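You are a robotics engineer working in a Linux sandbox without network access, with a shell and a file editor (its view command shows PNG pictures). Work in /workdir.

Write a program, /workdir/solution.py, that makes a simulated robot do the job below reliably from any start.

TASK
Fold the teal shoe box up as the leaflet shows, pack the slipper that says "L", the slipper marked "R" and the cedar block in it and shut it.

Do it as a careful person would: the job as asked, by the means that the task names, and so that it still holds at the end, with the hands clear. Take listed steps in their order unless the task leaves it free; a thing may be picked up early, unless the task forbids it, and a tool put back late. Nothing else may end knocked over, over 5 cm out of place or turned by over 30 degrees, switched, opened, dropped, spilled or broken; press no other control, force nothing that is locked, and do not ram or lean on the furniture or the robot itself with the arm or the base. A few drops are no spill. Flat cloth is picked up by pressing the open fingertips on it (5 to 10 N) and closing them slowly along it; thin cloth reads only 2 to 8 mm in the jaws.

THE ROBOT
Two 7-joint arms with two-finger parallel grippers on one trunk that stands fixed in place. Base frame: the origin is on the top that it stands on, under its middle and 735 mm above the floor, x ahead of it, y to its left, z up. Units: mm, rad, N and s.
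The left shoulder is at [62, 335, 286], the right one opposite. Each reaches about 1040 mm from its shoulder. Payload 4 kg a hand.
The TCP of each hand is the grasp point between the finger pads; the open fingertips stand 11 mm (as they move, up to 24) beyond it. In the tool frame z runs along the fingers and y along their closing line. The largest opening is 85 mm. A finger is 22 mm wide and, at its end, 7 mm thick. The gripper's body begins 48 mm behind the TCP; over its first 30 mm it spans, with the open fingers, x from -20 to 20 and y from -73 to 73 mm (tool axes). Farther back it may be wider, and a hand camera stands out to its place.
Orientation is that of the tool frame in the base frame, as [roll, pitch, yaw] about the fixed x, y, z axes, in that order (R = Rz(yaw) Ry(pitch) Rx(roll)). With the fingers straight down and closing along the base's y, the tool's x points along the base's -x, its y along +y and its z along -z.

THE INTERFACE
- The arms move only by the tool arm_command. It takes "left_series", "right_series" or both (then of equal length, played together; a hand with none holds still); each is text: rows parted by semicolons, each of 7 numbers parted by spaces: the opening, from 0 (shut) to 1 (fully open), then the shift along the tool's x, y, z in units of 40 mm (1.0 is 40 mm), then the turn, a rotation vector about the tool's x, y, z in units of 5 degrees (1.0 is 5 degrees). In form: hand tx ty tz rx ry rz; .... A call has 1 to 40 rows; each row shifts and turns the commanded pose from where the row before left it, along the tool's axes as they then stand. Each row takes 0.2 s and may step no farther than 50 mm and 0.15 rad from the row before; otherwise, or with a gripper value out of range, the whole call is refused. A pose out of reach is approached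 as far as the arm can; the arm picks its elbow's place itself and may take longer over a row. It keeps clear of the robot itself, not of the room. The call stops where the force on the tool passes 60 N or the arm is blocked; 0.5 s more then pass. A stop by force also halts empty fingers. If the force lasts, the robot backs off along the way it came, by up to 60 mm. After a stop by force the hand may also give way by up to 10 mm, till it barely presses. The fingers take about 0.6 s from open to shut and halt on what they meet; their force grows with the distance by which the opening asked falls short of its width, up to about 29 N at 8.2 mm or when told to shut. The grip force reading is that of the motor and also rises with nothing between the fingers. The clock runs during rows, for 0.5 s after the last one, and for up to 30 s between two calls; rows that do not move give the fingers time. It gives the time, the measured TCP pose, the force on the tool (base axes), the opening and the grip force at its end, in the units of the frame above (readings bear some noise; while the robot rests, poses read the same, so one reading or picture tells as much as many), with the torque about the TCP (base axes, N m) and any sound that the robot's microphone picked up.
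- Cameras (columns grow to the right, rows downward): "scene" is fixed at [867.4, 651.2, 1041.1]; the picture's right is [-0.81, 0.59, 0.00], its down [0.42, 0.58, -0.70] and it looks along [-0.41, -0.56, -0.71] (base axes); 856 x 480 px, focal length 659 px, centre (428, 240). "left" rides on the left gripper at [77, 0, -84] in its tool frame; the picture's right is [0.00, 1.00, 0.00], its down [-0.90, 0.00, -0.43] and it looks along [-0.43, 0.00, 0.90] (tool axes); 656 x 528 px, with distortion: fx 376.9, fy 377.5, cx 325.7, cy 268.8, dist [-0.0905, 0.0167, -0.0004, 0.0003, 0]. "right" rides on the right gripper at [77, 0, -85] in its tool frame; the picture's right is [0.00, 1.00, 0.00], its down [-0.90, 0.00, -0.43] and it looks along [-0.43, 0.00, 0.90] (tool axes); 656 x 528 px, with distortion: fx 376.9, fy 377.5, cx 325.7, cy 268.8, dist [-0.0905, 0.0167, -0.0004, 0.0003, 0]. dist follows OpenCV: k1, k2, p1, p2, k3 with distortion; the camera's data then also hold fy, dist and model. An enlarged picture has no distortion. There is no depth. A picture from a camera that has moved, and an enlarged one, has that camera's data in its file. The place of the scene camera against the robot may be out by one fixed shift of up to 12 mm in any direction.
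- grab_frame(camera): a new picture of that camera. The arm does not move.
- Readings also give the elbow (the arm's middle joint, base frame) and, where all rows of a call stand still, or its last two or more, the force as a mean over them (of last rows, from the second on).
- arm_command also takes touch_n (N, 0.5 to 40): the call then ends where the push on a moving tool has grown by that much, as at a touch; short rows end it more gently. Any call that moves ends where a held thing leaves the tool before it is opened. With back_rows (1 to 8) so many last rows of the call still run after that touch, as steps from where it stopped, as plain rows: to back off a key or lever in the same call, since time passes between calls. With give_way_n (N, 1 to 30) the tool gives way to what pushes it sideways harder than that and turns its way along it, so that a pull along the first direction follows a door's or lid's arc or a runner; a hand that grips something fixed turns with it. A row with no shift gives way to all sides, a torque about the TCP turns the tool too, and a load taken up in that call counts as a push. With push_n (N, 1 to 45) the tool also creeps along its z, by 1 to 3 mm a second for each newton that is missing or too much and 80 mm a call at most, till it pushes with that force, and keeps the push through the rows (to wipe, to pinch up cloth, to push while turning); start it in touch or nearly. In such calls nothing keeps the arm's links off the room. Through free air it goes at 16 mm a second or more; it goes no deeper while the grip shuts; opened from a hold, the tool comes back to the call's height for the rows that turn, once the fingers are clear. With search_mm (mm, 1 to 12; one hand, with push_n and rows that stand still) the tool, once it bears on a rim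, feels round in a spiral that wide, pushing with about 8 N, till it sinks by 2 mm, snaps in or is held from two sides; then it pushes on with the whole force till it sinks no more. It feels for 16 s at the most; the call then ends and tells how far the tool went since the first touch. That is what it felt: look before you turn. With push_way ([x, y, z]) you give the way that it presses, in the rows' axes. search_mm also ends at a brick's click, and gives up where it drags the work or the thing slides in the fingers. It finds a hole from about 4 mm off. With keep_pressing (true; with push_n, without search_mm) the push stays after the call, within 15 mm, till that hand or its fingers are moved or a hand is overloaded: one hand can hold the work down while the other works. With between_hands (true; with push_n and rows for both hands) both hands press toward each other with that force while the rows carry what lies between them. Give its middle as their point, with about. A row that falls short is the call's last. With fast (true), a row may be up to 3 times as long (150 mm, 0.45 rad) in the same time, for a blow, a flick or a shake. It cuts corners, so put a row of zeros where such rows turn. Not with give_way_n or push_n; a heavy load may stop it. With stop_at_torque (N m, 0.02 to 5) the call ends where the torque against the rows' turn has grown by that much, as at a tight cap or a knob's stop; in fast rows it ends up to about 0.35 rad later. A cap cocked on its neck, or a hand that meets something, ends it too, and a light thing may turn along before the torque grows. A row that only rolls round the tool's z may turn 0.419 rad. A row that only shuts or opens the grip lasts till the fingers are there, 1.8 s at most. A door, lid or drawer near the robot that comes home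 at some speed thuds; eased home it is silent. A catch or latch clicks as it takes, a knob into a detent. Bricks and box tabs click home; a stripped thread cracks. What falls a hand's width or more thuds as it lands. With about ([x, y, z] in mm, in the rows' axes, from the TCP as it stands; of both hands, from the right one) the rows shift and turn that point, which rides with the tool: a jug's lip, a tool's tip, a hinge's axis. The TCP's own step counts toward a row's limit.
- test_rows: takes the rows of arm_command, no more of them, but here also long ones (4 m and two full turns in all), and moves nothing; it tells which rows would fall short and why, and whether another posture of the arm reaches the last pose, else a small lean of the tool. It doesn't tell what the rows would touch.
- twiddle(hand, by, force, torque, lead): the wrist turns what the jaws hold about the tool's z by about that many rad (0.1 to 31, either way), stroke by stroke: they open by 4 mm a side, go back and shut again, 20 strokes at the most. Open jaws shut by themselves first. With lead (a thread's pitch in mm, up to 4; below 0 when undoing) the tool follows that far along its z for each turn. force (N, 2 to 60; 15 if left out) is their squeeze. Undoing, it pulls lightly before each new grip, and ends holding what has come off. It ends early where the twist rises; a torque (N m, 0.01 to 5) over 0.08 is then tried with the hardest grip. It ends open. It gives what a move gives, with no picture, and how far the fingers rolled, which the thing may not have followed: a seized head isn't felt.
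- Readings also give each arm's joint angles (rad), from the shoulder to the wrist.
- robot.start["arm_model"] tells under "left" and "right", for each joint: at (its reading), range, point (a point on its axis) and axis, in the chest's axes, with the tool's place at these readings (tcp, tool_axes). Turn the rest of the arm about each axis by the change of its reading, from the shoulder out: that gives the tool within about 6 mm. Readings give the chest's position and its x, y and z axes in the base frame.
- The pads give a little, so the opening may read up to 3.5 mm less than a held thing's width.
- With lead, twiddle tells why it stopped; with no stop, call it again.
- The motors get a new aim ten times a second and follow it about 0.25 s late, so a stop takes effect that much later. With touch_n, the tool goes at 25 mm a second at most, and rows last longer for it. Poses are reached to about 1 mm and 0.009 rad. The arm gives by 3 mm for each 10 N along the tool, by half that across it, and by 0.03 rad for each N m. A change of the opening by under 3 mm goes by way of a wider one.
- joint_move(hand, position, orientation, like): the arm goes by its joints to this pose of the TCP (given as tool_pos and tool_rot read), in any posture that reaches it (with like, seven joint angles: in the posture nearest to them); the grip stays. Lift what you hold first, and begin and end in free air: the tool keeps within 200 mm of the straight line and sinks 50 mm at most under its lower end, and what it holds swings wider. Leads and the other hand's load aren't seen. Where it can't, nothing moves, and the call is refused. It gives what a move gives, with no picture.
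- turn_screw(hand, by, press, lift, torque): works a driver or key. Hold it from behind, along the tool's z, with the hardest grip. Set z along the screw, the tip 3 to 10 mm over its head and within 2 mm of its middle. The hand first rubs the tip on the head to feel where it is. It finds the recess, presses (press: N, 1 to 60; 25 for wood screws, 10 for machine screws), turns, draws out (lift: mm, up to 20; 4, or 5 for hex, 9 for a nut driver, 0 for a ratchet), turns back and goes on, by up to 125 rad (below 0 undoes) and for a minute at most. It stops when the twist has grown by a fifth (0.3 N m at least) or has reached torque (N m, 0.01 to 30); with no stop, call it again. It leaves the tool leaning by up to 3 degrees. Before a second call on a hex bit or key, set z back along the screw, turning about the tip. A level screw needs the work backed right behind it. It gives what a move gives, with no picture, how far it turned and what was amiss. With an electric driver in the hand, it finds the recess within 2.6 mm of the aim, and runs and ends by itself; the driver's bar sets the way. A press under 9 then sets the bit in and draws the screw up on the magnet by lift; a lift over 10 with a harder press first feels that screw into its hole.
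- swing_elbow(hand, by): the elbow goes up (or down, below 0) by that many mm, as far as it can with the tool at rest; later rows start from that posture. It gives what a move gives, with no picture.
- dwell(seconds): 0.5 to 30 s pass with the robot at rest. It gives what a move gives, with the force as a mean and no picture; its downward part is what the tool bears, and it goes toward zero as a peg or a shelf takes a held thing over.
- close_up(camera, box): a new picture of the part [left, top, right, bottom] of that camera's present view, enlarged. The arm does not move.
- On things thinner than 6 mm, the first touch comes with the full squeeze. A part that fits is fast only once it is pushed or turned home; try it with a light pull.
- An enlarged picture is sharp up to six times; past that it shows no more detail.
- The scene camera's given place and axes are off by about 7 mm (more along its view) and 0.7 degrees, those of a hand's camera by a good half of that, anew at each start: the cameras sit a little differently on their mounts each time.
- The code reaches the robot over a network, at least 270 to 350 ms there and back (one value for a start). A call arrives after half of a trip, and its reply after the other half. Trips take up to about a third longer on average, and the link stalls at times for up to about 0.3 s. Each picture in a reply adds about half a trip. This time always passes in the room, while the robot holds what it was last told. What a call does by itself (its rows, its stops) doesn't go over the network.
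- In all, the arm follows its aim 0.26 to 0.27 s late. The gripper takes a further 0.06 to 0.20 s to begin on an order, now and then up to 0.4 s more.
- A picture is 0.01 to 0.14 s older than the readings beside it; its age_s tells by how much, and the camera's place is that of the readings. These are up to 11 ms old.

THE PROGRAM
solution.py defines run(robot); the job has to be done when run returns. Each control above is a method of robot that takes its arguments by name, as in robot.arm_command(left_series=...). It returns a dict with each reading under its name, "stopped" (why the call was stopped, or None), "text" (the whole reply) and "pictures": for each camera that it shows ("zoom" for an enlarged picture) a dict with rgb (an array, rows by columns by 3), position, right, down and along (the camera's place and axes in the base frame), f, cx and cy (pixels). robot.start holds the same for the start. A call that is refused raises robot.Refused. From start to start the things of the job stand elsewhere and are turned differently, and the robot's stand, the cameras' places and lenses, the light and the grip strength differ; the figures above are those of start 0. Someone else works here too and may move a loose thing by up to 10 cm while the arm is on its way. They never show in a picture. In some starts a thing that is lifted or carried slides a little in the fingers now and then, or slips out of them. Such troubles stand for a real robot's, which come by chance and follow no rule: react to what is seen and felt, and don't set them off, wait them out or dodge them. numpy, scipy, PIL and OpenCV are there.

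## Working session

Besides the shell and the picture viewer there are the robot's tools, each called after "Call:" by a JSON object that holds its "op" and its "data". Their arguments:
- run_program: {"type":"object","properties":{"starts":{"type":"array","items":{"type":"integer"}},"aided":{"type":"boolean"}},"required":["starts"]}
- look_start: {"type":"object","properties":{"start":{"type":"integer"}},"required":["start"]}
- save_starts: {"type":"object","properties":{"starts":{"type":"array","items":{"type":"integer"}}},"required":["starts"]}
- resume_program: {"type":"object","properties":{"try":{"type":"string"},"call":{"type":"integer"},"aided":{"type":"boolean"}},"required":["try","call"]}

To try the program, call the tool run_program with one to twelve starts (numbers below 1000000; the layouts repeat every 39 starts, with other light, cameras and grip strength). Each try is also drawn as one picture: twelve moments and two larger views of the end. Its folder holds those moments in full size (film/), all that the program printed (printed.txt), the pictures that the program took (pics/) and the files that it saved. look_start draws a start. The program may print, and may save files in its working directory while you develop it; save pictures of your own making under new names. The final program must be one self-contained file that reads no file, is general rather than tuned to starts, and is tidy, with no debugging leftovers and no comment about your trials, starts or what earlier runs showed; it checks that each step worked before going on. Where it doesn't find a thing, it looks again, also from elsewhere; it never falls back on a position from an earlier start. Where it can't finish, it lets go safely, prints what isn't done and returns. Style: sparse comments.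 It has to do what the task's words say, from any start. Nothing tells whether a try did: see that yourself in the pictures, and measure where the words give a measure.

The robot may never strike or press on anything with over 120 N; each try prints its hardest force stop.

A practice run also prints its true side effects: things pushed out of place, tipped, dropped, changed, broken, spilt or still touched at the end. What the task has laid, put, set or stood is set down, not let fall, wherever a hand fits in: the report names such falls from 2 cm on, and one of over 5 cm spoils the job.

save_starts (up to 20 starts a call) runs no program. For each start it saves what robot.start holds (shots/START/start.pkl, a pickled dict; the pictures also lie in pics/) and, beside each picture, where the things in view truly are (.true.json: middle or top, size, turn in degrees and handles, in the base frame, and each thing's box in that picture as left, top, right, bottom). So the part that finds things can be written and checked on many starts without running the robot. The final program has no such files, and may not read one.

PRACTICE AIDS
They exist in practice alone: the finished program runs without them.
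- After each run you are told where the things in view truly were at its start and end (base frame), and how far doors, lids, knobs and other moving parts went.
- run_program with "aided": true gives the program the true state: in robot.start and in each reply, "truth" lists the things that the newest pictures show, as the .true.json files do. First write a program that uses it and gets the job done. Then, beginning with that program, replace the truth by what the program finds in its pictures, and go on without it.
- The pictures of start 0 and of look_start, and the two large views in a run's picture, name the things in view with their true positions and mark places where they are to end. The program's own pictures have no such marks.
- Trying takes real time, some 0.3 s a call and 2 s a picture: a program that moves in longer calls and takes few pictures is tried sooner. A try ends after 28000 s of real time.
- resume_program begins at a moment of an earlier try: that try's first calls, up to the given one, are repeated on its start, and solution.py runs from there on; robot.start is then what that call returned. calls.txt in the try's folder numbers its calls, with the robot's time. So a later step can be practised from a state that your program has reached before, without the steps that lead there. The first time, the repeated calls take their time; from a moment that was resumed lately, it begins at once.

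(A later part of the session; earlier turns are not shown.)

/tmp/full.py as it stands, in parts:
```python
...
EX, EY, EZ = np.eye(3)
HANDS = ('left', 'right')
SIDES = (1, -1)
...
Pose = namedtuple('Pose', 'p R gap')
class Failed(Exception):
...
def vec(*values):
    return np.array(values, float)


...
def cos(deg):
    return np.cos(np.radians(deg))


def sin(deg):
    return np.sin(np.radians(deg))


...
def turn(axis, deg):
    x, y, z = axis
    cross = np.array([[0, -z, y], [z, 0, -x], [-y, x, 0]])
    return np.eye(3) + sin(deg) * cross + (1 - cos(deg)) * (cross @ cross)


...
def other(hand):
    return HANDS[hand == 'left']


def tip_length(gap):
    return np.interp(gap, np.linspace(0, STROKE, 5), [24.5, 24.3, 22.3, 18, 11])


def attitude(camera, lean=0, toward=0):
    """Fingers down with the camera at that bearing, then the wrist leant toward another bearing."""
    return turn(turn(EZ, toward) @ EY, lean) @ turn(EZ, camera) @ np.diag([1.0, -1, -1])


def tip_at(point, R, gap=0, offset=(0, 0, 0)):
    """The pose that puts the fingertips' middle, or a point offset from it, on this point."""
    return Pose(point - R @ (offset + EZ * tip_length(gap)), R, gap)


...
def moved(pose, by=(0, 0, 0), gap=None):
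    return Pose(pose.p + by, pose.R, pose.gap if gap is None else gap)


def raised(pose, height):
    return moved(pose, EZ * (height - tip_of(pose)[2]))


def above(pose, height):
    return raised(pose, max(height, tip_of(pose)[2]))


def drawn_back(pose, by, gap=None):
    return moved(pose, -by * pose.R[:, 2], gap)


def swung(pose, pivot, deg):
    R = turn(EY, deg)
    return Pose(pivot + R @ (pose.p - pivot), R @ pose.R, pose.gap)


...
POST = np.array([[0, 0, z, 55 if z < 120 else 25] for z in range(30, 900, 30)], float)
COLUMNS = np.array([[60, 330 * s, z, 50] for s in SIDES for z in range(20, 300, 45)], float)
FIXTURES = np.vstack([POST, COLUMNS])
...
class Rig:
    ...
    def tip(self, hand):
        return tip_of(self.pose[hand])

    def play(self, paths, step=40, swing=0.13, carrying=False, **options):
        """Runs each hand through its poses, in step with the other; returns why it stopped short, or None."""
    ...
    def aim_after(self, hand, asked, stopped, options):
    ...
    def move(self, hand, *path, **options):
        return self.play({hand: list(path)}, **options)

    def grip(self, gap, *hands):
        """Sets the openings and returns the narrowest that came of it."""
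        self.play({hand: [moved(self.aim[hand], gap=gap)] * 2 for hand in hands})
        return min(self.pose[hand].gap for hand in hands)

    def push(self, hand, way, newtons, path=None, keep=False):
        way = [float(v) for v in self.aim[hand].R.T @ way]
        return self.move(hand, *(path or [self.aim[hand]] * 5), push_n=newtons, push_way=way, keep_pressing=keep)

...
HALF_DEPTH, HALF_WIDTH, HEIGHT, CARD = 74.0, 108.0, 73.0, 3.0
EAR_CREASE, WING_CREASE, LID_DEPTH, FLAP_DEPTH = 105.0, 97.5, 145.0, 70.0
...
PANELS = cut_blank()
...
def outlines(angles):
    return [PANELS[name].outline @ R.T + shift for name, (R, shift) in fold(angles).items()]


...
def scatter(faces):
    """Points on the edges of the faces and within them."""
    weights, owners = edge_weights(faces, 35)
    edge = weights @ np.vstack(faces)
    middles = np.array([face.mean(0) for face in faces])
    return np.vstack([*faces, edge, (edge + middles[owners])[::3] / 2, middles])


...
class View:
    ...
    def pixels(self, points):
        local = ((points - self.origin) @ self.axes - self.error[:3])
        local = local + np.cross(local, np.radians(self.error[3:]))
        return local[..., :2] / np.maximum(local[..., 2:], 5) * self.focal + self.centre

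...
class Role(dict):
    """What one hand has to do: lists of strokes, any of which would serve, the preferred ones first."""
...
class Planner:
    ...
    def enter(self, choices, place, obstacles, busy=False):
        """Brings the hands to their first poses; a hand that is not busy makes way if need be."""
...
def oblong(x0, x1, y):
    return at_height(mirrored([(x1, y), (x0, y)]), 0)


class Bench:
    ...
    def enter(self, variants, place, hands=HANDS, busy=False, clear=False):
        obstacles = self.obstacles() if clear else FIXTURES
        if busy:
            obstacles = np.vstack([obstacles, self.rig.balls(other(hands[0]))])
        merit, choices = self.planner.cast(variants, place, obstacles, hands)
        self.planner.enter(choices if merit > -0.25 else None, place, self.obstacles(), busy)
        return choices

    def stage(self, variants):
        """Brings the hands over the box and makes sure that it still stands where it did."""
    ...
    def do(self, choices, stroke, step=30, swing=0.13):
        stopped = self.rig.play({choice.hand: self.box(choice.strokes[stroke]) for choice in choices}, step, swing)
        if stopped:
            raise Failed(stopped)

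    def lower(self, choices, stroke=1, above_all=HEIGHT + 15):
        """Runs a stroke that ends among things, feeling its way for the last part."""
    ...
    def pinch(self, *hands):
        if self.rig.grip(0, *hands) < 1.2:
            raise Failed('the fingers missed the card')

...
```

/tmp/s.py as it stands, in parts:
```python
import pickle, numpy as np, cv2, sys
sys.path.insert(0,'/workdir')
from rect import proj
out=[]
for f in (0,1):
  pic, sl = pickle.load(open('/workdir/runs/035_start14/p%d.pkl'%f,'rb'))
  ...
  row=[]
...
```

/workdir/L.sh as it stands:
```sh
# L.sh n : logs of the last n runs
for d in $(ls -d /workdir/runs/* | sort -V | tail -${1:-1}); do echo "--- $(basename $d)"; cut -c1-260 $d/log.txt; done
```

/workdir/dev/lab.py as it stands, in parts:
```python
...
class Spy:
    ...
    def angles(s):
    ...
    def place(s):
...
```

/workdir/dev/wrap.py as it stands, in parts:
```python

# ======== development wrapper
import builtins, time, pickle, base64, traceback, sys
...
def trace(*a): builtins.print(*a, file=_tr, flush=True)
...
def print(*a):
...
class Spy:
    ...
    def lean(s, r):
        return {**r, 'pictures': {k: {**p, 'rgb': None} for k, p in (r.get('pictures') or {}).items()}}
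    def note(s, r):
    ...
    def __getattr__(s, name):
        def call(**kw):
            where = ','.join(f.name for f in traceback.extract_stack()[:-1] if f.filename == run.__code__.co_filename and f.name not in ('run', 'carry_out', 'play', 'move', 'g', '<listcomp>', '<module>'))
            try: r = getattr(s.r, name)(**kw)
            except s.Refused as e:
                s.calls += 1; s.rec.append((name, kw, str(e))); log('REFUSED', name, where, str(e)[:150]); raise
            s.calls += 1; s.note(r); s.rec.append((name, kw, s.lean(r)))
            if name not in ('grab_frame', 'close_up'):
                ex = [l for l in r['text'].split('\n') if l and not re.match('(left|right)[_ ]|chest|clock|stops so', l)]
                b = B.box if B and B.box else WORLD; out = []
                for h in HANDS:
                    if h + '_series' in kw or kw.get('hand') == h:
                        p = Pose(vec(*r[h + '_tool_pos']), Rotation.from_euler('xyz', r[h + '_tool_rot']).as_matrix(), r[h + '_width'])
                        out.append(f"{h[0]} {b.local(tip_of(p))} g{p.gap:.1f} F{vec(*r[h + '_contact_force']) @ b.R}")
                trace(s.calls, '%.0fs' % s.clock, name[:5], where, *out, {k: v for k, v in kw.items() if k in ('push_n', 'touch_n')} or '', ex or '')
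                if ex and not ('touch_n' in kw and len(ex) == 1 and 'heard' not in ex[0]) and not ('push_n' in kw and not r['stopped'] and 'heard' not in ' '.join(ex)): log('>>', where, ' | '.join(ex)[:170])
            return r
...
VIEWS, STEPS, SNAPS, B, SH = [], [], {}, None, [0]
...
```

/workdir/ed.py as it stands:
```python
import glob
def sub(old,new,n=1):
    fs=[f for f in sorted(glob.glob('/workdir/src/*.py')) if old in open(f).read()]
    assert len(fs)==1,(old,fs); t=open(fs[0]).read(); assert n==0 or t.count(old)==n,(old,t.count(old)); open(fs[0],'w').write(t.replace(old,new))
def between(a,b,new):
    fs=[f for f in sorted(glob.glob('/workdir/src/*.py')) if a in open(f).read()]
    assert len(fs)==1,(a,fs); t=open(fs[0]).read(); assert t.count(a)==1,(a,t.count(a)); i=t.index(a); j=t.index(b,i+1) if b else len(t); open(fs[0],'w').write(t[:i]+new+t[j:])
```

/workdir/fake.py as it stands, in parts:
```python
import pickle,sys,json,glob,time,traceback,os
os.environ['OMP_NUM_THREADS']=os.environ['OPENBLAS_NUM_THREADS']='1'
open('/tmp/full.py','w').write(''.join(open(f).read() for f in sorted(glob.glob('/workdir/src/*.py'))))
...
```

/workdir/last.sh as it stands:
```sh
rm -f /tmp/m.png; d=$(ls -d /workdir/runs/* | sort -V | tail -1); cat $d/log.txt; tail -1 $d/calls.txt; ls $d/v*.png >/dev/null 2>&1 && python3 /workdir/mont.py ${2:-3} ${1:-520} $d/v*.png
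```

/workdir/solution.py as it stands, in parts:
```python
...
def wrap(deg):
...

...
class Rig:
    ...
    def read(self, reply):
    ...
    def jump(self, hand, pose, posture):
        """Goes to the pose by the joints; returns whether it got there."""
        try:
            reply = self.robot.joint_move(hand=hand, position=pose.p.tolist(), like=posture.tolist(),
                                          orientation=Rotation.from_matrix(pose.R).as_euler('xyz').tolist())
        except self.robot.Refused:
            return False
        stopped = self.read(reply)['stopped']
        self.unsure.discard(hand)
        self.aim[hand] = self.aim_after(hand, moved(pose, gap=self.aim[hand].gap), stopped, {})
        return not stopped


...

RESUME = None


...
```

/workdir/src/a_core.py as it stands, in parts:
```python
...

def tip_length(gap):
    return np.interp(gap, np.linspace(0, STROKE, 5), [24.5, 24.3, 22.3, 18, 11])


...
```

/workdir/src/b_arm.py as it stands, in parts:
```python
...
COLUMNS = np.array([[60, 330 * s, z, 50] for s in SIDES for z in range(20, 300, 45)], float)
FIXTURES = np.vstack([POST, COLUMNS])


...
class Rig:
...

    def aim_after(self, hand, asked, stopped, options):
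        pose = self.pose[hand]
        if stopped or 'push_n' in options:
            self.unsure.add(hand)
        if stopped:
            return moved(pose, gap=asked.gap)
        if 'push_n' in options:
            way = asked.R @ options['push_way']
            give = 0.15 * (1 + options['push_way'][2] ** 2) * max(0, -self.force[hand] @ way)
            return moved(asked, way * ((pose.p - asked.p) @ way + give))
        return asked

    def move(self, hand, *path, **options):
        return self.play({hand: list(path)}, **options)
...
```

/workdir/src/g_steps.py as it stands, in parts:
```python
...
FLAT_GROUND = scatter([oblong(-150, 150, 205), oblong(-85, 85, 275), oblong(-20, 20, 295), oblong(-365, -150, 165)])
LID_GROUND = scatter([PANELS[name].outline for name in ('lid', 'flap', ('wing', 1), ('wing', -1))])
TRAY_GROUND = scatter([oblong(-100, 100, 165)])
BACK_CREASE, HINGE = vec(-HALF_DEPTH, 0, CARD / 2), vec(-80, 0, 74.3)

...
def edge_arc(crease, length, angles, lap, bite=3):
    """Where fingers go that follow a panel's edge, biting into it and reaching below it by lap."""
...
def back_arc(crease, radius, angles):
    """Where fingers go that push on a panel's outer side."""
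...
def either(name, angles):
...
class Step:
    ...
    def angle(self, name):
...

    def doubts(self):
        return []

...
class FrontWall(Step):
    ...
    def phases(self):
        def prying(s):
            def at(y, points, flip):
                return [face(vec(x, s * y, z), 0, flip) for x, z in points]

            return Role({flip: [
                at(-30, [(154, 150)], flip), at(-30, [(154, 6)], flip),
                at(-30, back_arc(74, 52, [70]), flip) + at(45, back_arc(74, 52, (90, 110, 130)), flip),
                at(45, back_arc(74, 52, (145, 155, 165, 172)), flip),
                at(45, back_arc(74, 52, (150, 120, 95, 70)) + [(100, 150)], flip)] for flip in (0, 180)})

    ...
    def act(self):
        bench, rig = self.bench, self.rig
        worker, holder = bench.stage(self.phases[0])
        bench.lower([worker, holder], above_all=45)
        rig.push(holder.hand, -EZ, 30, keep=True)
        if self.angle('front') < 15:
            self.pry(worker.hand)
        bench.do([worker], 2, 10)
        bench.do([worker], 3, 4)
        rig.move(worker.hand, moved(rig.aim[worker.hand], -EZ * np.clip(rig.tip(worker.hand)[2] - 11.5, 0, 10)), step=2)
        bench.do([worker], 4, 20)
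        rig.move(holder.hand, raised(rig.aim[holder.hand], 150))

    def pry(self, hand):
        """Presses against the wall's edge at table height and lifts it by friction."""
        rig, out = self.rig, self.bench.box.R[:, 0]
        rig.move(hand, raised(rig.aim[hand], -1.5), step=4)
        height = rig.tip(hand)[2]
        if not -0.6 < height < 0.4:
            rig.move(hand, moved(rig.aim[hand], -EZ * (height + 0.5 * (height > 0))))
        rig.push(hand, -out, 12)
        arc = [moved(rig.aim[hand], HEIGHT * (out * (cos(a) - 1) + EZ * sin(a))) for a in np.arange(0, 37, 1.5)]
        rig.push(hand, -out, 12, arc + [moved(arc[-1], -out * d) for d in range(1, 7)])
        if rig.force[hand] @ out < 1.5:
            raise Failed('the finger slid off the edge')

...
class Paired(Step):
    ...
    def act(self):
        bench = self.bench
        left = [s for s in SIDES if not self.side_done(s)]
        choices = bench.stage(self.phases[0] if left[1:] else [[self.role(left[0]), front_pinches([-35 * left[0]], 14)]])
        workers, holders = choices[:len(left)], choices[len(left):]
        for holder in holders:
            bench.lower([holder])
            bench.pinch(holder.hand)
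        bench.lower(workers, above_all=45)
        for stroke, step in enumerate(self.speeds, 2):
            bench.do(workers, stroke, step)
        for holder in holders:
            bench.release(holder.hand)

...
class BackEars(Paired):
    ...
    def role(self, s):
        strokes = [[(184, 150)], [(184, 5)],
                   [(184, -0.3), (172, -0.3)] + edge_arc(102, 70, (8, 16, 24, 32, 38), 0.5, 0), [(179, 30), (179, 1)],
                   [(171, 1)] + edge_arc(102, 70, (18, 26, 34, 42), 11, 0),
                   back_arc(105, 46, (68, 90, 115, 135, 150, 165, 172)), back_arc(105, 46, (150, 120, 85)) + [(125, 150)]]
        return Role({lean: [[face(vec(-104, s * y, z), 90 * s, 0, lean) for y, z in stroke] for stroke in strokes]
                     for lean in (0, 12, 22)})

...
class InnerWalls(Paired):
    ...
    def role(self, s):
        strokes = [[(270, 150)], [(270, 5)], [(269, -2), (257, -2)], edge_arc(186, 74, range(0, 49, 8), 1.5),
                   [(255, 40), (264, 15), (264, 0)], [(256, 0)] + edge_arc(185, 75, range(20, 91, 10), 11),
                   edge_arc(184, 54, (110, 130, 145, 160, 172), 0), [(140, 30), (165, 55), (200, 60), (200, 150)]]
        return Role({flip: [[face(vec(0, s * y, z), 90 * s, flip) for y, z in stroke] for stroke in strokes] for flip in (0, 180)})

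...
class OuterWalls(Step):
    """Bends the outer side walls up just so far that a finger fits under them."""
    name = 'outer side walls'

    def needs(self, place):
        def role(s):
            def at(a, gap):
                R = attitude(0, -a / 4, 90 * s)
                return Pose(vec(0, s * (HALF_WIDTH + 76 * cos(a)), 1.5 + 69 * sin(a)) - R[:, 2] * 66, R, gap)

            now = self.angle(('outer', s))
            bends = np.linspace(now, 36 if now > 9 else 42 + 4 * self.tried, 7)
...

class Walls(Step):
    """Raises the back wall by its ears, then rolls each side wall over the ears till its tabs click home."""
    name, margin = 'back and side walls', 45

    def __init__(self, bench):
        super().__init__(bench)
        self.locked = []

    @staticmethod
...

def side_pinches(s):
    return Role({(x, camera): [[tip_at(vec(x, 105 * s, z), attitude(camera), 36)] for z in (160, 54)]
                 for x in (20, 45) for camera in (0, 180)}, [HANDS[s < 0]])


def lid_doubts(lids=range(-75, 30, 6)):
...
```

```bash
cd /workdir && sh L.sh 2
```

```text
--- 045_start3
#12 calibrated s0.97 [ 0.   0.9 -2.9 -0.2 -0.   0.2] [ 2.5 -6.2 -0.3 -0.   0.1 -0.2]
#14 things L(284,200,91.6) e(2,-0,1) R(377,204,92.1) e(1,-1,-2) k(324,337,-176.9) e(-2,-1,-177)
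#14 survey (354,-312,-1.0) err(-1.2,-0.6,-0.0)
#14 37s FRONT WALL 
#35   look s1.00 (353,-315,-1.6) err(-1.5,-0.9,0.4) front=31/30
#35 88s FRONT WALL 1
#50   look s0.97 (349,-320,-4.1) err(-0.9,-0.7,-0.1) front=89/88 fe+=-42/-39 fe-=-39/-39
#54 edge 433
#54 132s BACK EARS 
#68   look s0.98 (350,-325,-3.8) err(-1.4,-1.3,0.2)
#68 161s BACK EARS 1
#81   look s0.98 (351,-326,-3.3) err(-1.2,-1.5,-0.3) be+=88/88 be-=85/86
#81 SHIFT to (343,-205,-0.0)
#93   look s0.99 (343,-206,-0.0) err(-1.1,-0.8,-0.0)
#93 233s FRONT EARS 
#108   look s1.00 (342,-205,-0.2) err(-0.8,-1.2,-0.2) fe+=87/87
#108 264s FRONT EARS 
#123   look s1.00 (339,-207,-0.2) err(-0.8,-0.8,-0.2) front=90/90 fe-=87/88
#123 296s INNER SIDE WALLS 
#137   look s1.00 (337,-208,-0.2) err(-0.8,-1.3,-0.2) front=87/87 t+=46/82 i+=44/6 t-=46/82 i-=44/6
#137 329s OUTER SIDE WALLS 
#150   look s0.90 (338,-210,-0.4) err(-1.4,-1.5,-0.4) o+=17/16 t+=40/73 i+=40/5 o-=12/9 t-=42/77
#150 SHIFT to (368,-205,10.0)
#161   look s0.91 (367,-204,9.7) err(-1.8,-1.6,-0.3) front=90/90
#161 379s BACK AND SIDE WALLS 
#190 >> act,roll,do heard: click, click
#204 >> act,roll,do heard: click, click
#220   look s0.55 (354,-205,11.8) err(-13.9,-1.0,-0.2) TILT35 front=89/88 back=73/86 lid=-88/-102 flap=-10/0 fe+=90/90 be+=90/90 o+=87/90 t+=90/95 i+=90/85 w+=-13/1 fe-=90/90 be-=90/90 o-=87/90 t-=90/94 i-=90/85 w-=-12/0
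#220 519s SLIPPER L 
#247 PRINT Stopped at: the box does not look as it should. Not done: slipper R, cedar block, tuck flap, shutting the lid. @carry_out:1646,review:1456,inspect:1021
#247 end 572s cpu 27
--- 045_start14
#14 calibrated s1.00 [-1.5  2.1  0.2  0.1 -0.   0. ] [ 4.1 -3.8 -3.8  0.9 -0.1 -0.1]
#16 things L(219,380,18.6) e(-1,1,2) R(251,293,20.5) e(-1,1,-3) k(360,383,-65.8) e(0,1,-0)
#16 survey (281,-58,13.0) err(0.9,-0.7,-0.0)
#16 44s FRONT WALL 
#36   look s0.98 (279,-60,11.9) err(0.5,-1.4,-0.1) front=89/89 fe+=-42/-40 fe-=-40/-40
#40 edge 433
#40 SHIFT to (358,-80,10.0)
#53   look s0.97 (357,-82,10.0) err(0.3,-1.3,0.0)
#53 144s BACK EARS 
#66   look s0.99 (358,-83,10.1) err(0.4,-1.5,0.1) be+=88/88 be-=89/89
#66 174s FRONT EARS 
#79   look s0.99 (359,-84,10.0) err(0.6,-0.9,0.0) fe+=87/87
#79 202s FRONT EARS 
#92   look s1.00 (360,-85,10.1) err(0.5,-1.8,0.1) fe-=87/88
#92 229s INNER SIDE WALLS 
#106   look s0.95 (357,-87,9.6) err(0.0,-0.2,-0.4) t+=46/10 i+=48/80 t-=47/81 i-=45/9
#106 263s OUTER SIDE WALLS 
#119   look s0.91 (358,-90,10.0) err(0.1,-1.2,0.0) o+=10/14 t+=40/9 i+=42/70 o-=16/16 t-=41/73 i-=41/6
#119 289s BACK AND SIDE WALLS 
#158 PRINT back and side walls: the tabs did not click home @act:1332,roll:1377
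#166   look s0.94 (363,-91,10.1) err(0.3,-0.7,0.1) back=83/84 fe-=87/90 o-=89/90 t-=38/69 i-=38/110
#166 404s BACK AND SIDE WALLS 1
#178 >> act,raise_back,leave_ear,grip heard: click, click
#196 >> act,roll,do heard: click, click | stopped in row 11 (left hand): the held thing left the tool; the commanded pose is now the measured one
#218 PRINT back and side walls: the tabs did not click home @act:1337,roll:1377
#226   look s0.94 (367,-90,9.6) err(0.3,-1.5,-0.4) lid=0/-2 fe+=90/90 be+=90/90 o+=89/90 t+=90/84 i+=90/95 t-=39/93 i-=38/87
#226 552s BACK AND SIDE WALLS 2
#247 PRINT back and side walls: the tabs did not click home @act:1337,roll:1377
#255   look s0.94 (368,-91,9.5) err(0.1,-0.8,0.5) back=83/86 flap=5/-1 t+=90/81 i+=90/99 w+=8/1
#255 624s BACK AND SIDE WALLS 3
#276 PRINT back and side walls: the tabs did not click home @act:1337,roll:1377
#284   look s0.92 (370,-93,9.3) err(-1.0,-1.4,0.3) t+=90/77 i+=90/102 t-=30/95 i-=30/86
#288 PRINT Stopped at: back and side walls. Not done: inner side walls, back and side walls, slipper L, slipper R, cedar block, tuck flap, shutting the lid. @carry_out:1637
#288 end 704s cpu 14
```

```bash
cd /workdir && cat > T.sh <<'EOF'
# T.sh run start from to
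d=$(ls -d /workdir/runs/*$1_start$2); awk -v a=$3 -v b=$4 '/^[0-9]/{n=$1} n>=a && n<=b && !/^==/' $d/trace.txt | sed 's/  */ /g; s/\[ /[/g; s/arm_c //; s/enter,enter/enter/; s/^\([0-9]*\) [0-9]*s /\1 /; s/; the commanded pose.*//; s/the force on the tool changed by as much as was asked/touch/' | cut -c1-200
EOF
sh T.sh 045 3 19 30; sh T.sh 045 3 58 64;  sh T.sh 045 3 72 77; sh T.sh 045 14 141 158; sh T.sh 045 14 190 197;  sh T.sh 045 14 205 213
```

```text
19 act,lower l [-29.8 60.3 57.1] g0.0 F[-0.5 0.4 0. ] r [164.4 27.2 55. ] g0.0 F[-0.1 -0.7 0.2] 
20 act,lower l [-29.7 60.9 12. ] g0.0 F[0.7 -0.5 -1.1] r [164.7 29.2 5.1] g0.0 F[0.3 -0.4 -1. ] {'touch_n': 8} 
21 act,push l [-28.9 59.6 4.5] g0.0 F[-5.2 9.6 29. ] {'push_n': 30} 
22 act,pry r [164.8 29. -1.5] g0.0 F[-0.3 0.3 0.3] 
23 act,pry r [164.9 29.2 0.6] g0.0 F[-0.6 0.6 -0.8] 
24 act,pry,push r [159.3 29. 3.3] g0.0 F[12.2 -0.7 -0.1] {'push_n': 12} 
25 act,pry,push r [139.7 28.2 49.8] g0.0 F[12.3 -2.4 7.4] {'push_n': 12} 
26 act,do r [44.6 -44.9 44. ] g0.0 F[-0.6 0.6 -0.6] 
27 act,do r [25.7 -45.1 11.7] g0.0 F[-0.1 0.1 -0.3] 
28 act r [25.7 -45.2 11.1] g0.0 F[-0.9 -0.6 0. ] 
29 act,do r [102.9 -45.5 151.3] g0.0 F[-0.8 -0.7 0.4] 
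30 act l [-31.7 62.4 137.7] g0.0 F[-0.7 -0.9 -1.5] 
 enter [('left', (105, 12), 0.3), ('right', (-105, 12), 0.3)]
59 act,lower l [-103.8 196.4 51.1] g0.0 F[-0.2 -0.4 -0.4] r [-103.3 -195.4 54.5] g0.1 F[0.1 1.4 0.3] 
60 act,lower l [-103.7 196.2 5.5] g0.0 F[0.1 0.6 0.8] r [-102.8 -194.4 10. ] g0.1 F[0. -0.4 -0.6] {'touch_n': 8} 
61 act,do l [-103.1 168.9 42.1] g0.0 F[0.2 0.1 0.2] r [-103.7 -167.8 45.8] g0.1 F[0.5 0. -0.2] 
62 act,do l [-103.3 189.3 -0.1] g0.0 F[1.5 0.1 -0.1] r [-103.1 -189.5 4.2] g0.1 F[-0.1 0.4 0.9] 
63 act,do l [-104.2 166.2 35.3] g0.0 F[-0.1 -0.8 0.3] r [-103.7 -165.4 39.5] g0.1 F[-1.1 0.1 0. ] 
64 act,do l [-104.5 69.9 9.7] g0.0 F[-0.3 -0. 0.1] r [-104.1 -69.3 12.8] g0.1 F[0.2 0.1 -0.2] 
72 act,lower l [-105.1 194.5 51.5] g0.1 F[0.3 -0.6 -0.9] r [-105.5 -194.5 53.2] g0.2 F[-0. 0.2 -1.2] 
73 act,lower l [-104.8 195.9 5. ] g0.1 F[-0.2 0.2 0.3] r [-104.2 -194.6 8.7] g0.2 F[0.6 -0.9 0.2] {'touch_n': 8} 
74 act,do l [-104.6 168.7 43. ] g0.1 F[-0.2 -0.5 0.2] r [-104.2 -167.7 46.8] g0.2 F[0.7 -0.3 0.4] 
75 act,do l [-104.3 189.2 1.5] g0.1 F[-0.4 -0.1 0.1] r [-105.3 -188.5 4.7] g0.2 F[-0.2 -0.1 0.2] 
76 act,do l [-104.6 165.2 35.5] g0.1 F[0.4 1.6 0. ] r [-103.9 -165. 40.6] g0.2 F[-1.2 -1.2 0.2] 
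77 act,do l [-104.3 70.1 10. ] g0.1 F[-0.1 -0.6 0.4] r [-103.6 -69. 13.8] g0.2 F[-0.4 -0.9 0.4] 
141 act,raise_back,push l [-28.6 103.8 32.3] g2.7 F[-3.5 1.5 17.3] {'push_n': 15} 
 enter [('right', 0, 0.22)]
142 act,roll,enter,travel r [-20.3 -107. 332.2] g34.8 F[-0.1 0. -1.4] 
143 joint act,roll,enter,travel,jump r [-0.3 -183.2 319.9] g34.8 F[0.1 -0.2 -0.3] 
144 act,roll,enter,travel r [1.7 -187.1 152.7] g85.1 F[0. 0.1 -0.6] 
145 act,roll,lower r [1.3 -184.7 94.2] g85.1 F[-0.3 -0.6 -0.2] 
146 act,roll,lower r [1.1 -159.3 32.9] g85.1 F[-1.1 -0.2 0.5] {'touch_n': 8} 
147 act,roll,do r [0.6 -79.4 87. ] g85.5 F[0.6 -9.4 1.1] 
148 act,roll,do r [-0.3 -92. 25.4] g49.8 F[-0.6 -4.5 11. ] 
149 act,roll,do r [0.3 -105.5 25.3] g9.7 F[-0.2 -3. 7.1] 
150 act,roll,do r [-0.1 -104.9 16.1] g10.7 F[-0.6 -2.3 -0.4] 
151 act,roll,do r [1.8 -105. 9.3] g10.7 F[-5.1 -3.3 40.7] 
152 act,roll,do r [0.6 -105. 10.7] g10.7 F[1.4 -2. -1.3] 
153 act,roll,do r [0.6 -105. 15.6] g10.5 F[-0. -1.3 0.1] 
154 act,roll,do r [3. -105. 8.8] g10.5 F[-6.6 -2.9 39.2] 
155 act,roll,do r [0.8 -105.2 10.8] g10.5 F[0.8 -1.8 -0.3] 
156 act,roll,do r [0.6 -105.1 14.5] g10.5 F[0.2 -0.7 3.2] 
157 act,roll,do r [3.4 -105.1 9.1] g10.5 F[-5.3 -3.6 42.9] 
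158 act,roll,do r [2.3 -105.2 10.3] g10.5 F[-0.2 -0.7 0.6] 
190 act,roll,lower l [2.7 186.3 94.5] g85.2 F[0.1 0.5 1.1] 
191 act,roll,lower l [4.7 159.8 32.5] g85.2 F[0.1 -0. 0. ] {'touch_n': 8} 
192 act,roll,do l [4.1 76.1 85.5] g85.2 F[-0.3 1.6 -0.1] 
193 act,roll,do l [0.2 93.9 24.1] g47.0 F[-1.2 6.1 12.1] 
194 act,roll,do l [-0.6 105.5 22.1] g9.1 F[1.3 -0. -1.9] 
195 act,roll,do l [0.4 105.1 15.9] g10.6 F[1.1 -1.4 0.3] 
196 act,roll,do l [1.1 105.8 9. ] g9.7 F[0.1 1.2 1.3] ['heard: click, click', 'stopped in row 11 (left hand): the held thing left the tool
197 act,roll,do l [1. 105. 8.1] g10.2 F[-5.4 9.2 33. ] 
205 act,roll,lower r [0.7 -187.2 92.1] g85.6 F[-0.2 -1. 0.2] 
206 act,roll,lower r [-0.4 -160.4 32.4] g85.6 F[-0.3 0.1 0.1] {'touch_n': 8} 
207 act,roll,do r [-0.5 -76.7 85.9] g85.6 F[-0. -1.7 -0.2] 
208 act,roll,do r [0.5 -94.2 23.7] g49.4 F[0.1 -4.6 9.5] 
209 act,roll,do r [-0.7 -106.6 22. ] g9.1 F[-0.5 -5.6 1.4] 
210 act,roll,do r [-0.3 -106.9 16. ] g9.9 F[-1.7 -3.8 -0.2] 
211 act,roll,do r [2.6 -106.8 6.9] g9.9 F[-5.4 -4.9 32.3] 
212 act,roll,do r [0.7 -106.6 10.9] g9.9 F[0.1 -2.2 -0.5] 
213 act,roll,do r [0.6 -106.5 14.9] g10.7 F[1.2 -5.8 0.7] 
```

View /workdir/runs/045_start3/film.png

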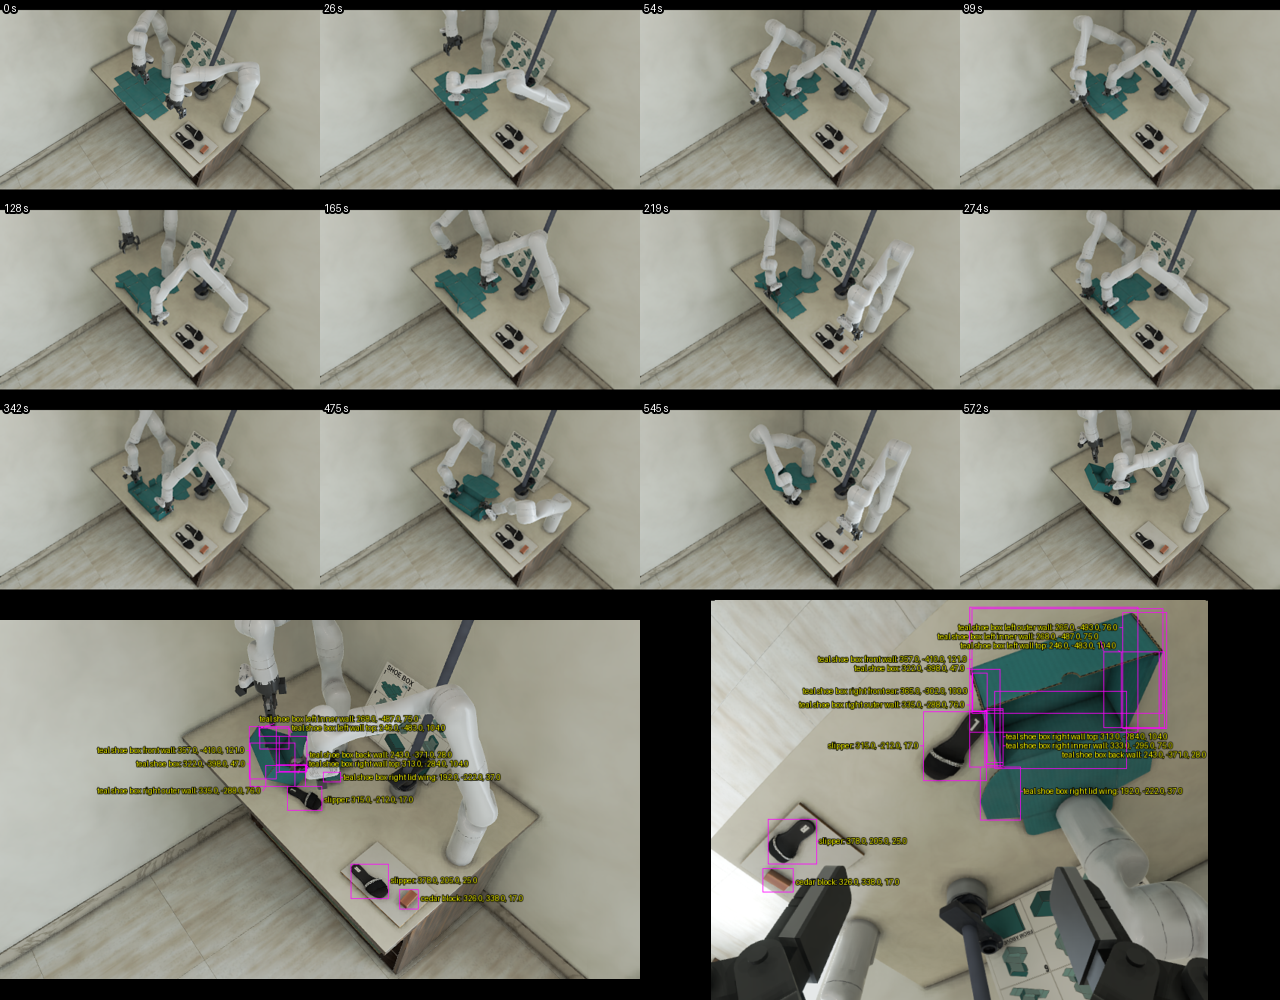

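```bash
cd /workdir && cat > replay.py <<'EOF'
"""exec this, then G=load(run,start[,current=True]); patch G; replay(G, upto)"""
import os
os.environ['OMP_NUM_THREADS']=os.environ['OPENBLAS_NUM_THREADS']='1'
import pickle,glob,cv2,numpy as np
class Replay:
    class Refused(Exception): pass
    def __init__(s,d,upto=9999):
        s.rec=pickle.load(open(d+'/rec.pkl','rb')); s.start=s.rec[0][2]; s.i=0; s.upto=upto
        n=sum(r[0] in('grab_frame','close_up') for r in s.rec)
        fs=sorted(glob.glob(d+'/pics/*.png'),key=lambda f:int(os.path.basename(f).split('_')[0]))[-n:]
        s.pic=dict(zip([i for i,r in enumerate(s.rec) if r[0] in('grab_frame','close_up')],fs))
    def get(s,i):
        n,k,r=s.rec[i]
        if i in s.pic:
            for p in r['pictures'].values(): p['rgb']=cv2.imread(s.pic[i])[:,:,::-1]
        return n,k,r
    def __getattr__(s,name):
        def call(**kw):
            s.i+=1
            if s.i>s.upto or s.i>=len(s.rec): raise StopIteration
            n,k,r=s.get(s.i); assert n==name,(s.i,n,name)
            if isinstance(r,str): raise s.Refused(r)
            return r
        return call
def load(run,start,current=False):
    d=glob.glob(f'/workdir/runs/{run:03d}_start{start}')[0]; os.makedirs('/tmp/rp',exist_ok=True); os.chdir('/tmp/rp')
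    t=open(d+'/solution.py').read()
    if current: t=''.join(open(f).read() for f in sorted(glob.glob('/workdir/src/*.py')))+t[t.index('\nRESUME = '):t.index('# ======== dev')]+open('/workdir/dev/wrap.py').read()
    open('/tmp/rp/s.py','w').write(t); G={'D':d}; exec(compile(t,'/tmp/rp/s.py','exec'),G); return G
def replay(G,upto=9999): G['run'](Replay(G['D'],upto-(G['RESUME'][0] if G['RESUME'] else 0)))
EOF
cat > /tmp/t.py <<'EOF'
exec(open('/workdir/replay.py').read())
G=load(45,3)
out={h:[] for h in G['HANDS']}
def after(r,o,*a,**k):
    for h in G['HANDS']:
        e=r.pose[h].p-r.aim[h].p
        if np.linalg.norm(r.force[h])<2.5 and (not out[h] or np.linalg.norm(out[h][-1][1]-e)>.3): out[h].append((G['spy'].calls,e,'J' if G['spy'].rec[-1][0]=='joint_move' else 'u' if h in r.unsure else '',1000*G['rotvec'](r.pose[h].R@r.aim[h].R.T)))
G['hook'](G['Rig'],'play',after); G['hook'](G['Rig'],'jump',after)
replay(G,150)
for h in out: print(h,' '.join('%d%s(%.0f %.0f %.0f|%.0f)'%(c,t,*e,np.linalg.norm(w)) for c,e,t,w in out[h]))
EOF
python3 /tmp/t.py; tail -2 /tmp/rp/log.txt
```

```text
left 4(0 0 0|0) 5(1 -0 0|7) 7(1 1 -1|3) 13(1 1 2|3) 15(1 1 2|3) 16(-0 -0 0|5) 19(0 -2 -1|5) 20(0 -1 0|5) 30u(-2 0 -12|2) 31u(-0 -2 -12|3) 32J(-0 -0 -1|3) 36(-1 -2 -0|5) 39(-1 -1 -0|4) 40(1 -0 -0|5) 46u(0 -0 -13|2) 47u(1 1 -12|6) 48J(-0 -0 0|4) 51(-0 2 -1|4) 52(1 -1 0|4) 53u(0 0 0|0) 54u(-3 -1 1|6) 55u(-3 -2 0|6) 56J(0 -1 0|2) 59(0 1 1|4) 60(0 1 0|2) 61(1 -0 -0|2) 62(1 -1 -1|4) 63(-0 0 -1|2) 64(-1 -1 0|2) 65(0 -1 -1|3) 66(-1 -2 1|3) 69(0 -0 0|5) 72(-1 -0 2|4) 73(-1 1 0|4) 74(-1 -0 0|6) 75(-0 -1 0|4) 76(-1 -1 -0|5) 77(-0 -0 1|5) 78(2 1 1|6) 79(0 1 3|4) 82(-2 1 -1|4) 83(-2 1 -0|4) 91(0 -2 -0|5) 94(-0 -2 0|2) 97(1 -2 0|2) 98(0 -2 1|2) 102(-1 -0 2|3) 103(-1 -0 2|2) 105(-1 -1 4|4) 109(-1 -1 3|3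) 112(-2 -1 3|3) 113(-2 0 2|3) 114(-2 0 3|3) 119u(-3 -1 -9|5) 120u(-3 1 -6|5) 121J(-0 0 0|4) 124(-1 0 -0|5) 127(-1 0 -3|5) 128(-0 1 -1|5) 131(-1 1 -0|2) 134(-0 0 -0|1) 135(-2 2 0|4) 138(0 1 -0|5) 141(1 -1 0|4) 142(-1 1 0|4) 145(0 -1 1|4) 146(-0 -0 1|4) 147(0 -0 1|6) 148(-0 1 -0|4)
right 4(0 0 0|4) 7(0 0 0|4) 9(0 1 -1|4) 11(-0 -0 -0|4) 15(-2 -0 -0|6) 16(-2 -1 0|6) 19(-1 -3 1|6) 20(-0 -1 -1|6) 21(-0 -1 -0|6) 22(-0 -1 0|6) 23(-0 -1 1|6) 26u(-8 0 2|1) 28u(-8 -0 1|1) 29u(-8 -0 1|1) 30u(-8 -1 1|1) 31u(-8 -1 0|2) 32J(-7 -0 -0|1) 33J(0 -0 0|1) 36(1 0 -1|2) 39(-1 2 1|2) 40(-2 1 -1|2) 41(-1 1 0|2) 45(-1 0 2|3) 46(-1 0 1|3) 47(-0 -0 1|5) 51(0 -0 1|2) 55(2 1 1|4) 59(1 -1 2|5) 60(1 0 3|4) 61(0 1 1|3) 62(1 0 1|4) 63(0 1 1|2) 64(-0 1 1|4) 65(-0 1 2|4) 66(0 1 5|4) 69(0 1 3|4) 72(-1 1 1|2) 73(-0 0 1|4) 74(-0 1 2|6) 75(-1 1 1|4) 76(0 1 2|6) 77(0 2 2|5) 78(-0 1 2|8) 79(-2 -1 3|4) 83(-0 1 3|5) 85(-0 1 2|6) 86(0 1 1|8) 87(0 1 2|7) 88(1 0 2|5) 89(1 0 3|5) 90(2 -0 2|7) 91(-1 1 2|7) 94(-0 -0 1|2) 97(-0 0 1|5) 98(0 2 2|3) 104u(2 2 -3|6) 105u(-0 3 -2|7) 106J(0 -0 -0|4) 109(-1 1 -2|4) 112(1 1 0|3) 113(-0 0 -0|4) 115(-0 0 0|4) 117(-0 -0 1|6) 118(-0 -0 0|4) 120(0 -1 2|6) 124(-1 -3 0|4) 127(0 1 2|4) 128(-1 0 1|4) 131(-1 1 0|4) 132(0 -1 1|6) 134(-1 -0 -0|8) 135(-0 -1 0|4) 138(-0 -0 1|7) 141(1 0 1|7) 142(-1 0 1|6) 145(0 0 0|6) 146(0 -0 1|5) 148(-1 -2 2|3)
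#150 SHIFT to (368,-205,10.0)
#150 end 356s cpu 21
```

```bash
cd /workdir && cat > /tmp/e.py <<'EOF'
exec(open('/workdir/ed.py').read())
sub("""            return moved(asked, way * ((pose.p - asked.p) @ way + give))
        return asked
""","""            return moved(asked, way * ((pose.p - asked.p) @ way + give))
        free = np.linalg.norm(self.force[hand]) < 2.5 and np.linalg.norm(pose.p - asked.p) < 15
        return moved(asked, 0.35 * free * (pose.p - asked.p))
""")
sub("    def aim_after(self, hand, asked, stopped, options):\n",'''    def aim_after(self, hand, asked, stopped, options):
        """The pose that the next rows count from; in free air it is drawn toward the measured one."""
''')
between("                at(-30, [(154, 150)], flip)","                at(45, back_arc(74, 52, (145","""                at(-30, [(154, 150)], flip), at(-30, [(154, 6)], flip), at(-30, [(156, 38), (156, 6)], flip),
                at(-30, edge_arc(74, 73, range(18, 70, 8), 18, 1.5), flip) + at(45, back_arc(74, 52, (90, 110, 130)), flip),
""")
between("        if self.angle('front') < 15:","        rig.move(holder.hand","""        if self.angle('front') < 13:
            self.pry(worker.hand)
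            bench.do([worker], 2, 12)
        bench.do([worker], 3, 7)
        bench.do([worker], 4, 4)
        rig.move(worker.hand, moved(rig.aim[worker.hand], -EZ * np.clip(rig.tip(worker.hand)[2] - 11.5, 0, 10)), step=2)
        bench.do([worker], 5, 20)
""")
between("        rig.move(hand, raised(rig.aim[hand], -1.5), step=4)","    def doubts(self):\n        return [either('front'","""        rig.move(hand, raised(rig.aim[hand], -0.5 if self.tried % 2 else -2.5), step=4)
        rig.push(hand, -out, 12)
        rig.push(hand, -out, 12, [moved(rig.aim[hand], HEIGHT * (out * (cos(a) - 1) + EZ * sin(a))) for a in np.arange(0, 40, 1.5)])

""")
sub("[(184, -0.3), (172, -0.3)] + edge_arc(102, 70, (8, 16, 24, 32, 38), 0.5, 0)","[(184, -2), (171, -2)] + edge_arc(101, 70, (8, 16, 24, 32, 38), 1.5, 0)")
sub("[(256, 0)] + edge_arc(185, 75, range(20, 91, 10), 11),","[(256, 0)] + [edge_arc(185, 75, [a], 24 - a / 5)[0] for a in range(20, 91, 10)],")
between("class Walls(Step):","def side_pinches(s)",'''def on_side(s, y, z, tilt, gap, lean=15):
    """A hand astride a side wall, placed by the tip of its outer finger."""
    R = turn(EY, lean) @ attitude(0, tilt, 90 * s)
    return tip_at(vec(0, s * y, z), R, gap, (0, np.sign(R[1, 1] * s) * gap / 2, 0))


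class Walls(Step):
    """Raises the back wall by its ears, then rolls each side wall over the ears till its tabs click home."""
    name, margin, ground = 'back and side walls', 45, CREASED_GROUND

    @staticmethod
    def swing(s, start, end, lean):
        R = attitude(0, lean, 0)
        grasp = Pose(BACK_CREASE + turn(EY, start) @ vec(-42, EAR_CREASE * s, 48) - 10 * R[:, 2], R, 40)
        return [[raised(grasp, 190)], [grasp], [swung(moved(grasp, gap=0), BACK_CREASE, a) for a in np.linspace(0, end - start, 6)]]

    def raising(self):
        start = self.angle('back')
        if start > 35:
            s = min(SIDES, key=lambda s: self.angle(('outer', s)))
            return [[Role({lean: self.swing(s, start, 92, start + lean) for lean in (-70, -77, -62)}, [hand_at(s)])]]
        return [[Role({(a, b): self.swing(s, start, 35, a) + self.swing(s, 65, 91, b)
                       for b in (-5, -12, 3) for a in (-10, -20, 0)}, [hand_at(s)]),
                 Role({lean: self.swing(-s, 32, 66, lean) for lean in (-10, -20, -2)})] for s in SIDES]

    @staticmethod
    def rolling(s, start=0):
        def strokes(ahead):
            def at(y, z, tilt, gap, lean=ahead):
                return on_side(s, y, z, tilt, gap, lean)

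            arc = [(108 + 65 * cos(a) + 2 * sin(a), 65 * sin(a) - 3, 40 - a / 18) for a in np.linspace(max(20, start), 90, 8)]
            y, z, _ = arc[0]
            return [[at(y + 56, 140, 30, 85)], [at(y + 52, z + 51, 33, 85), at(y + 22, z - 13, 40, 85)],
                    [at(y + 5, z - 13, 40, 85)] + [at(*values, 85) for values in arc],
                    [at(110, 62, 35, gap) for gap in (77, 70, 62, 56)]
                    + [at(110, 54, 25, 54), at(110, 45, 12, 52), at(110, 36, 0, 50, 12), at(115, 23, -8, 48, 15)],
                    [at(115 - 5 * t, 23 - t, 8 * t - 8, 48 - 42 * t, 15) for t in np.linspace(0, 1, 13)] + [at(105, 22, 0, 0, 15)] * 2]

        return Role({ahead: strokes(ahead) for ahead in (0, 10, 18)}, [hand_at(s)])

    @cached_property
    def phases(self):
        return [self.raising(), [[self.rolling(1)]], [[self.rolling(-1)]]]

    def room(self, place):
        """The lid must not lie under the robot's feet, which would hold it down."""
        lid = place(scatter([face for name, face in zip(PANELS, outlines(self.bench.angles)) if name in LID_PANELS]))
        return min(super().room(place), cdist(lid[:, :2], FEET).min() - FOOT_RADIUS)

    def standing(self):
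        return [s for s in SIDES if self.angle(('outer', s)) > 80]

    def act(self):
        bench, rig, standing = self.bench, self.rig, self.standing()
        if standing:
            s = standing[self.tried % len(standing)]
            holder, = bench.stage([[Role({0: [[on_side(s, 123, z, 0, 36)] for z in (160, 22)]}, [hand_at(s)])]])
            bench.lower([holder])
        else:
            s = -self.raise_back()
            self.roll(s)
        self.seat(s, 4 if standing[1:] else 2)
        if not standing[1:]:
            rig.push(hand_at(s), -EZ, 15, keep=True)
            if not standing:
                self.leave_ear(hand_at(-s))
            self.roll(-s)
            self.seat(-s, rig.clicks + 2)
        rig.grip(40, *HANDS)
        rig.play({hand: [above(rig.aim[hand], 170)] for hand in HANDS})

    def raise_back(self):
        """The hands take turns on the ears; returns the side on which the wall is left held up."""
        bench, rig = self.bench, self.rig
        a, *rest = bench.stage(self.raising())
        for k, (choice, stroke) in enumerate([(a, 0), (rest[0], 0), (a, 3)] if rest else [(a, 0)]):
            if stroke:
                bench.do([choice], stroke, 45)
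            bench.lower([choice], stroke + 1, HEIGHT + 35)
            bench.pinch(choice.hand)
            if k:
                self.leave_ear(other(choice.hand))
            bench.do([choice], stroke + 2, 30, 0.06)
        rig.push(a.hand, -EZ, 15, keep=True)
        bench.angles['back'] = 88
        return SIDES[HANDS.index(a.hand)]

    def leave_ear(self, hand):
        self.rig.grip(35, hand)
        out = moved(drawn_back(self.rig.aim[hand], 65), 30 * EZ)
        self.rig.move(hand, out, above(out, 170))

    def roll(self, s):
        bench, rig, hand = self.bench, self.rig, hand_at(s)
        choice, = bench.enter([[self.rolling(s, self.angle(('outer', s)))]], bench.box, [hand], busy=True)
        bench.lower([choice])
        for stroke, step in enumerate((6, 5, 3), 2):
            bench.do([choice], stroke, step, 0.07)
        if not 7 < rig.pose[hand].gap < 13:
            raise Failed('the side wall did not fold over the ears')
        bench.angles.update({(name, s): 90 for name in ('outer', 'top', 'inner', 'front ear', 'back ear')})

    def seat(self, s, clicks):
        """Bears on the wall with the palm while the fingers guide its tabs over their slots."""
        def at(z, gap):
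            return self.bench.box(on_side(s, 105 + gap / 2, z, 0, gap))

        rig, hand = self.rig, hand_at(s)
        for gap, low in ((9, -6), (13, 5), (8, -7), (10, -3)):
            rig.move(hand, *[at(18, 14)] * 2, *[at(16, gap)] * 3, step=3)
            rig.move(hand, *[at(low, gap)] * 2, step=2)
            if rig.clicks < clicks:
                rig.move(hand, *(at(low, max(0, gap - 3.1 * k)) for k in (1, 1, 2, 2, 3, 3, 3)))
            if rig.clicks >= clicks:
                break
        rig.move(hand, at(-6, GENTLY), at(12, GENTLY), step=4)

    def doubts(self):
        sides = [[{('outer', s): a, ('top', s): b / 2, ('inner', s): b / 2}
                  for a, b in [(90, 180), *itertools.product(range(10, 75, 10), range(60, 140, 15))]] for s in SIDES]
        return [either('back', range(85, 0, -6))] + lid_doubts(range(-12, 13, 6)) + sides

    def done(self):
        return len(self.standing()) == 2 and self.angle('back') > 75 and (self.rig.clicks >= 4 or self.tried > 2)


''')
sub("LID_GROUND = scatter([PANELS[name].outline for name in ('lid', 'flap', ('wing', 1), ('wing', -1))])\n","CREASED_GROUND = scatter([oblong(-80, 80, 186), oblong(-20, 20, 208), oblong(-365, -80, 165)])\n")
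sub("BACK_CREASE, HINGE =","LID_PANELS = ('lid', 'flap', ('wing', 1), ('wing', -1))\nGENTLY = 7.5\nBACK_CREASE, HINGE =")
sub("    name = 'outer side walls'\n","    name, ground = 'outer side walls', CREASED_GROUND\n")
sub("FIXTURES = np.vstack([POST, COLUMNS])","FIXTURES = np.vstack([POST, COLUMNS])\nFEET, FOOT_RADIUS = FIXTURES[FIXTURES[:, 2] < 40, :2], 50")
sub("def tip_length(gap):","def hand_at(side):\n    return HANDS[side < 0]\n\n\ndef tip_length(gap):")
sub("for camera in (0, 180)}, [HANDS[s < 0]])","for camera in (0, 180)}, [hand_at(s)])")
sub("""        bench.lower([holder])
        bench.pinch(holder.hand)
        bench.do([worker], 1, 20)""","""        bench.lower([holder])
        self.rig.grip(GENTLY, holder.hand)
        bench.do([worker], 1, 20)""")
EOF
python3 /tmp/e.py; python3 - <<'EOF'
exec(open('/workdir/replay.py').read())
G=load(45,14); replay(G,120); globals().update({k:v for k,v in G.items() if k not in('print',)})
ims=[]
for v in VIEWS[-4:-2]+VIEWS[-2:]:
    im=v.bgr.copy()
    for c in ((0,0),(60,330),(60,-330)):
        for r in (50,):
            P=np.array([(c[0]+r*cos(a),c[1]+r*sin(a),3) for a in range(0,360,10)]); cv2.polylines(im,[np.int32(v.pixels(P))],True,(0,0,255),1)
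    ims.append(im)
cv2.imwrite('/tmp/m.png',np.hstack(ims[2:]))
EOF
```

```text
(no output)
```

View /tmp/m.png

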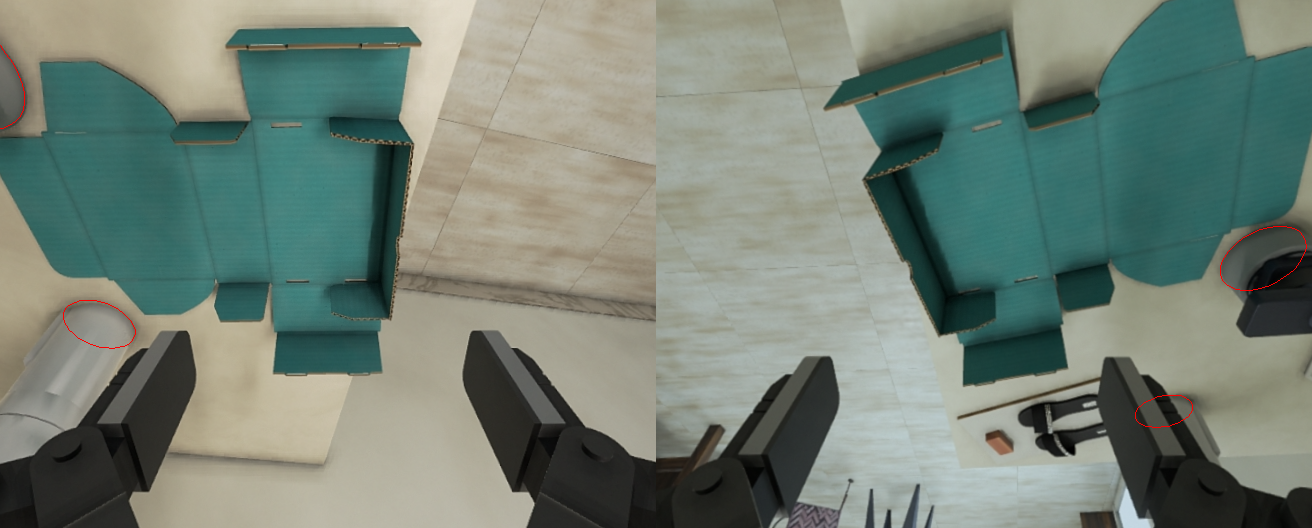

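```bash
cd /workdir && python3 fake.py $(seq 0 38) | sed 's/err0.[0-9] //; s/ p[0-9]* j/ j/; s/ | c[0-9]*//; s/ [0-9]*s cpu/ cpu/; s/ [a-zA-Z]\{2\}0\.[23][0-9]//g; s/ edge433//' | cut -c1-330
```

```text
Still running in the background as job /tmp/bash_jobs.1000/bc61b17ca18a (pid 6333).
```

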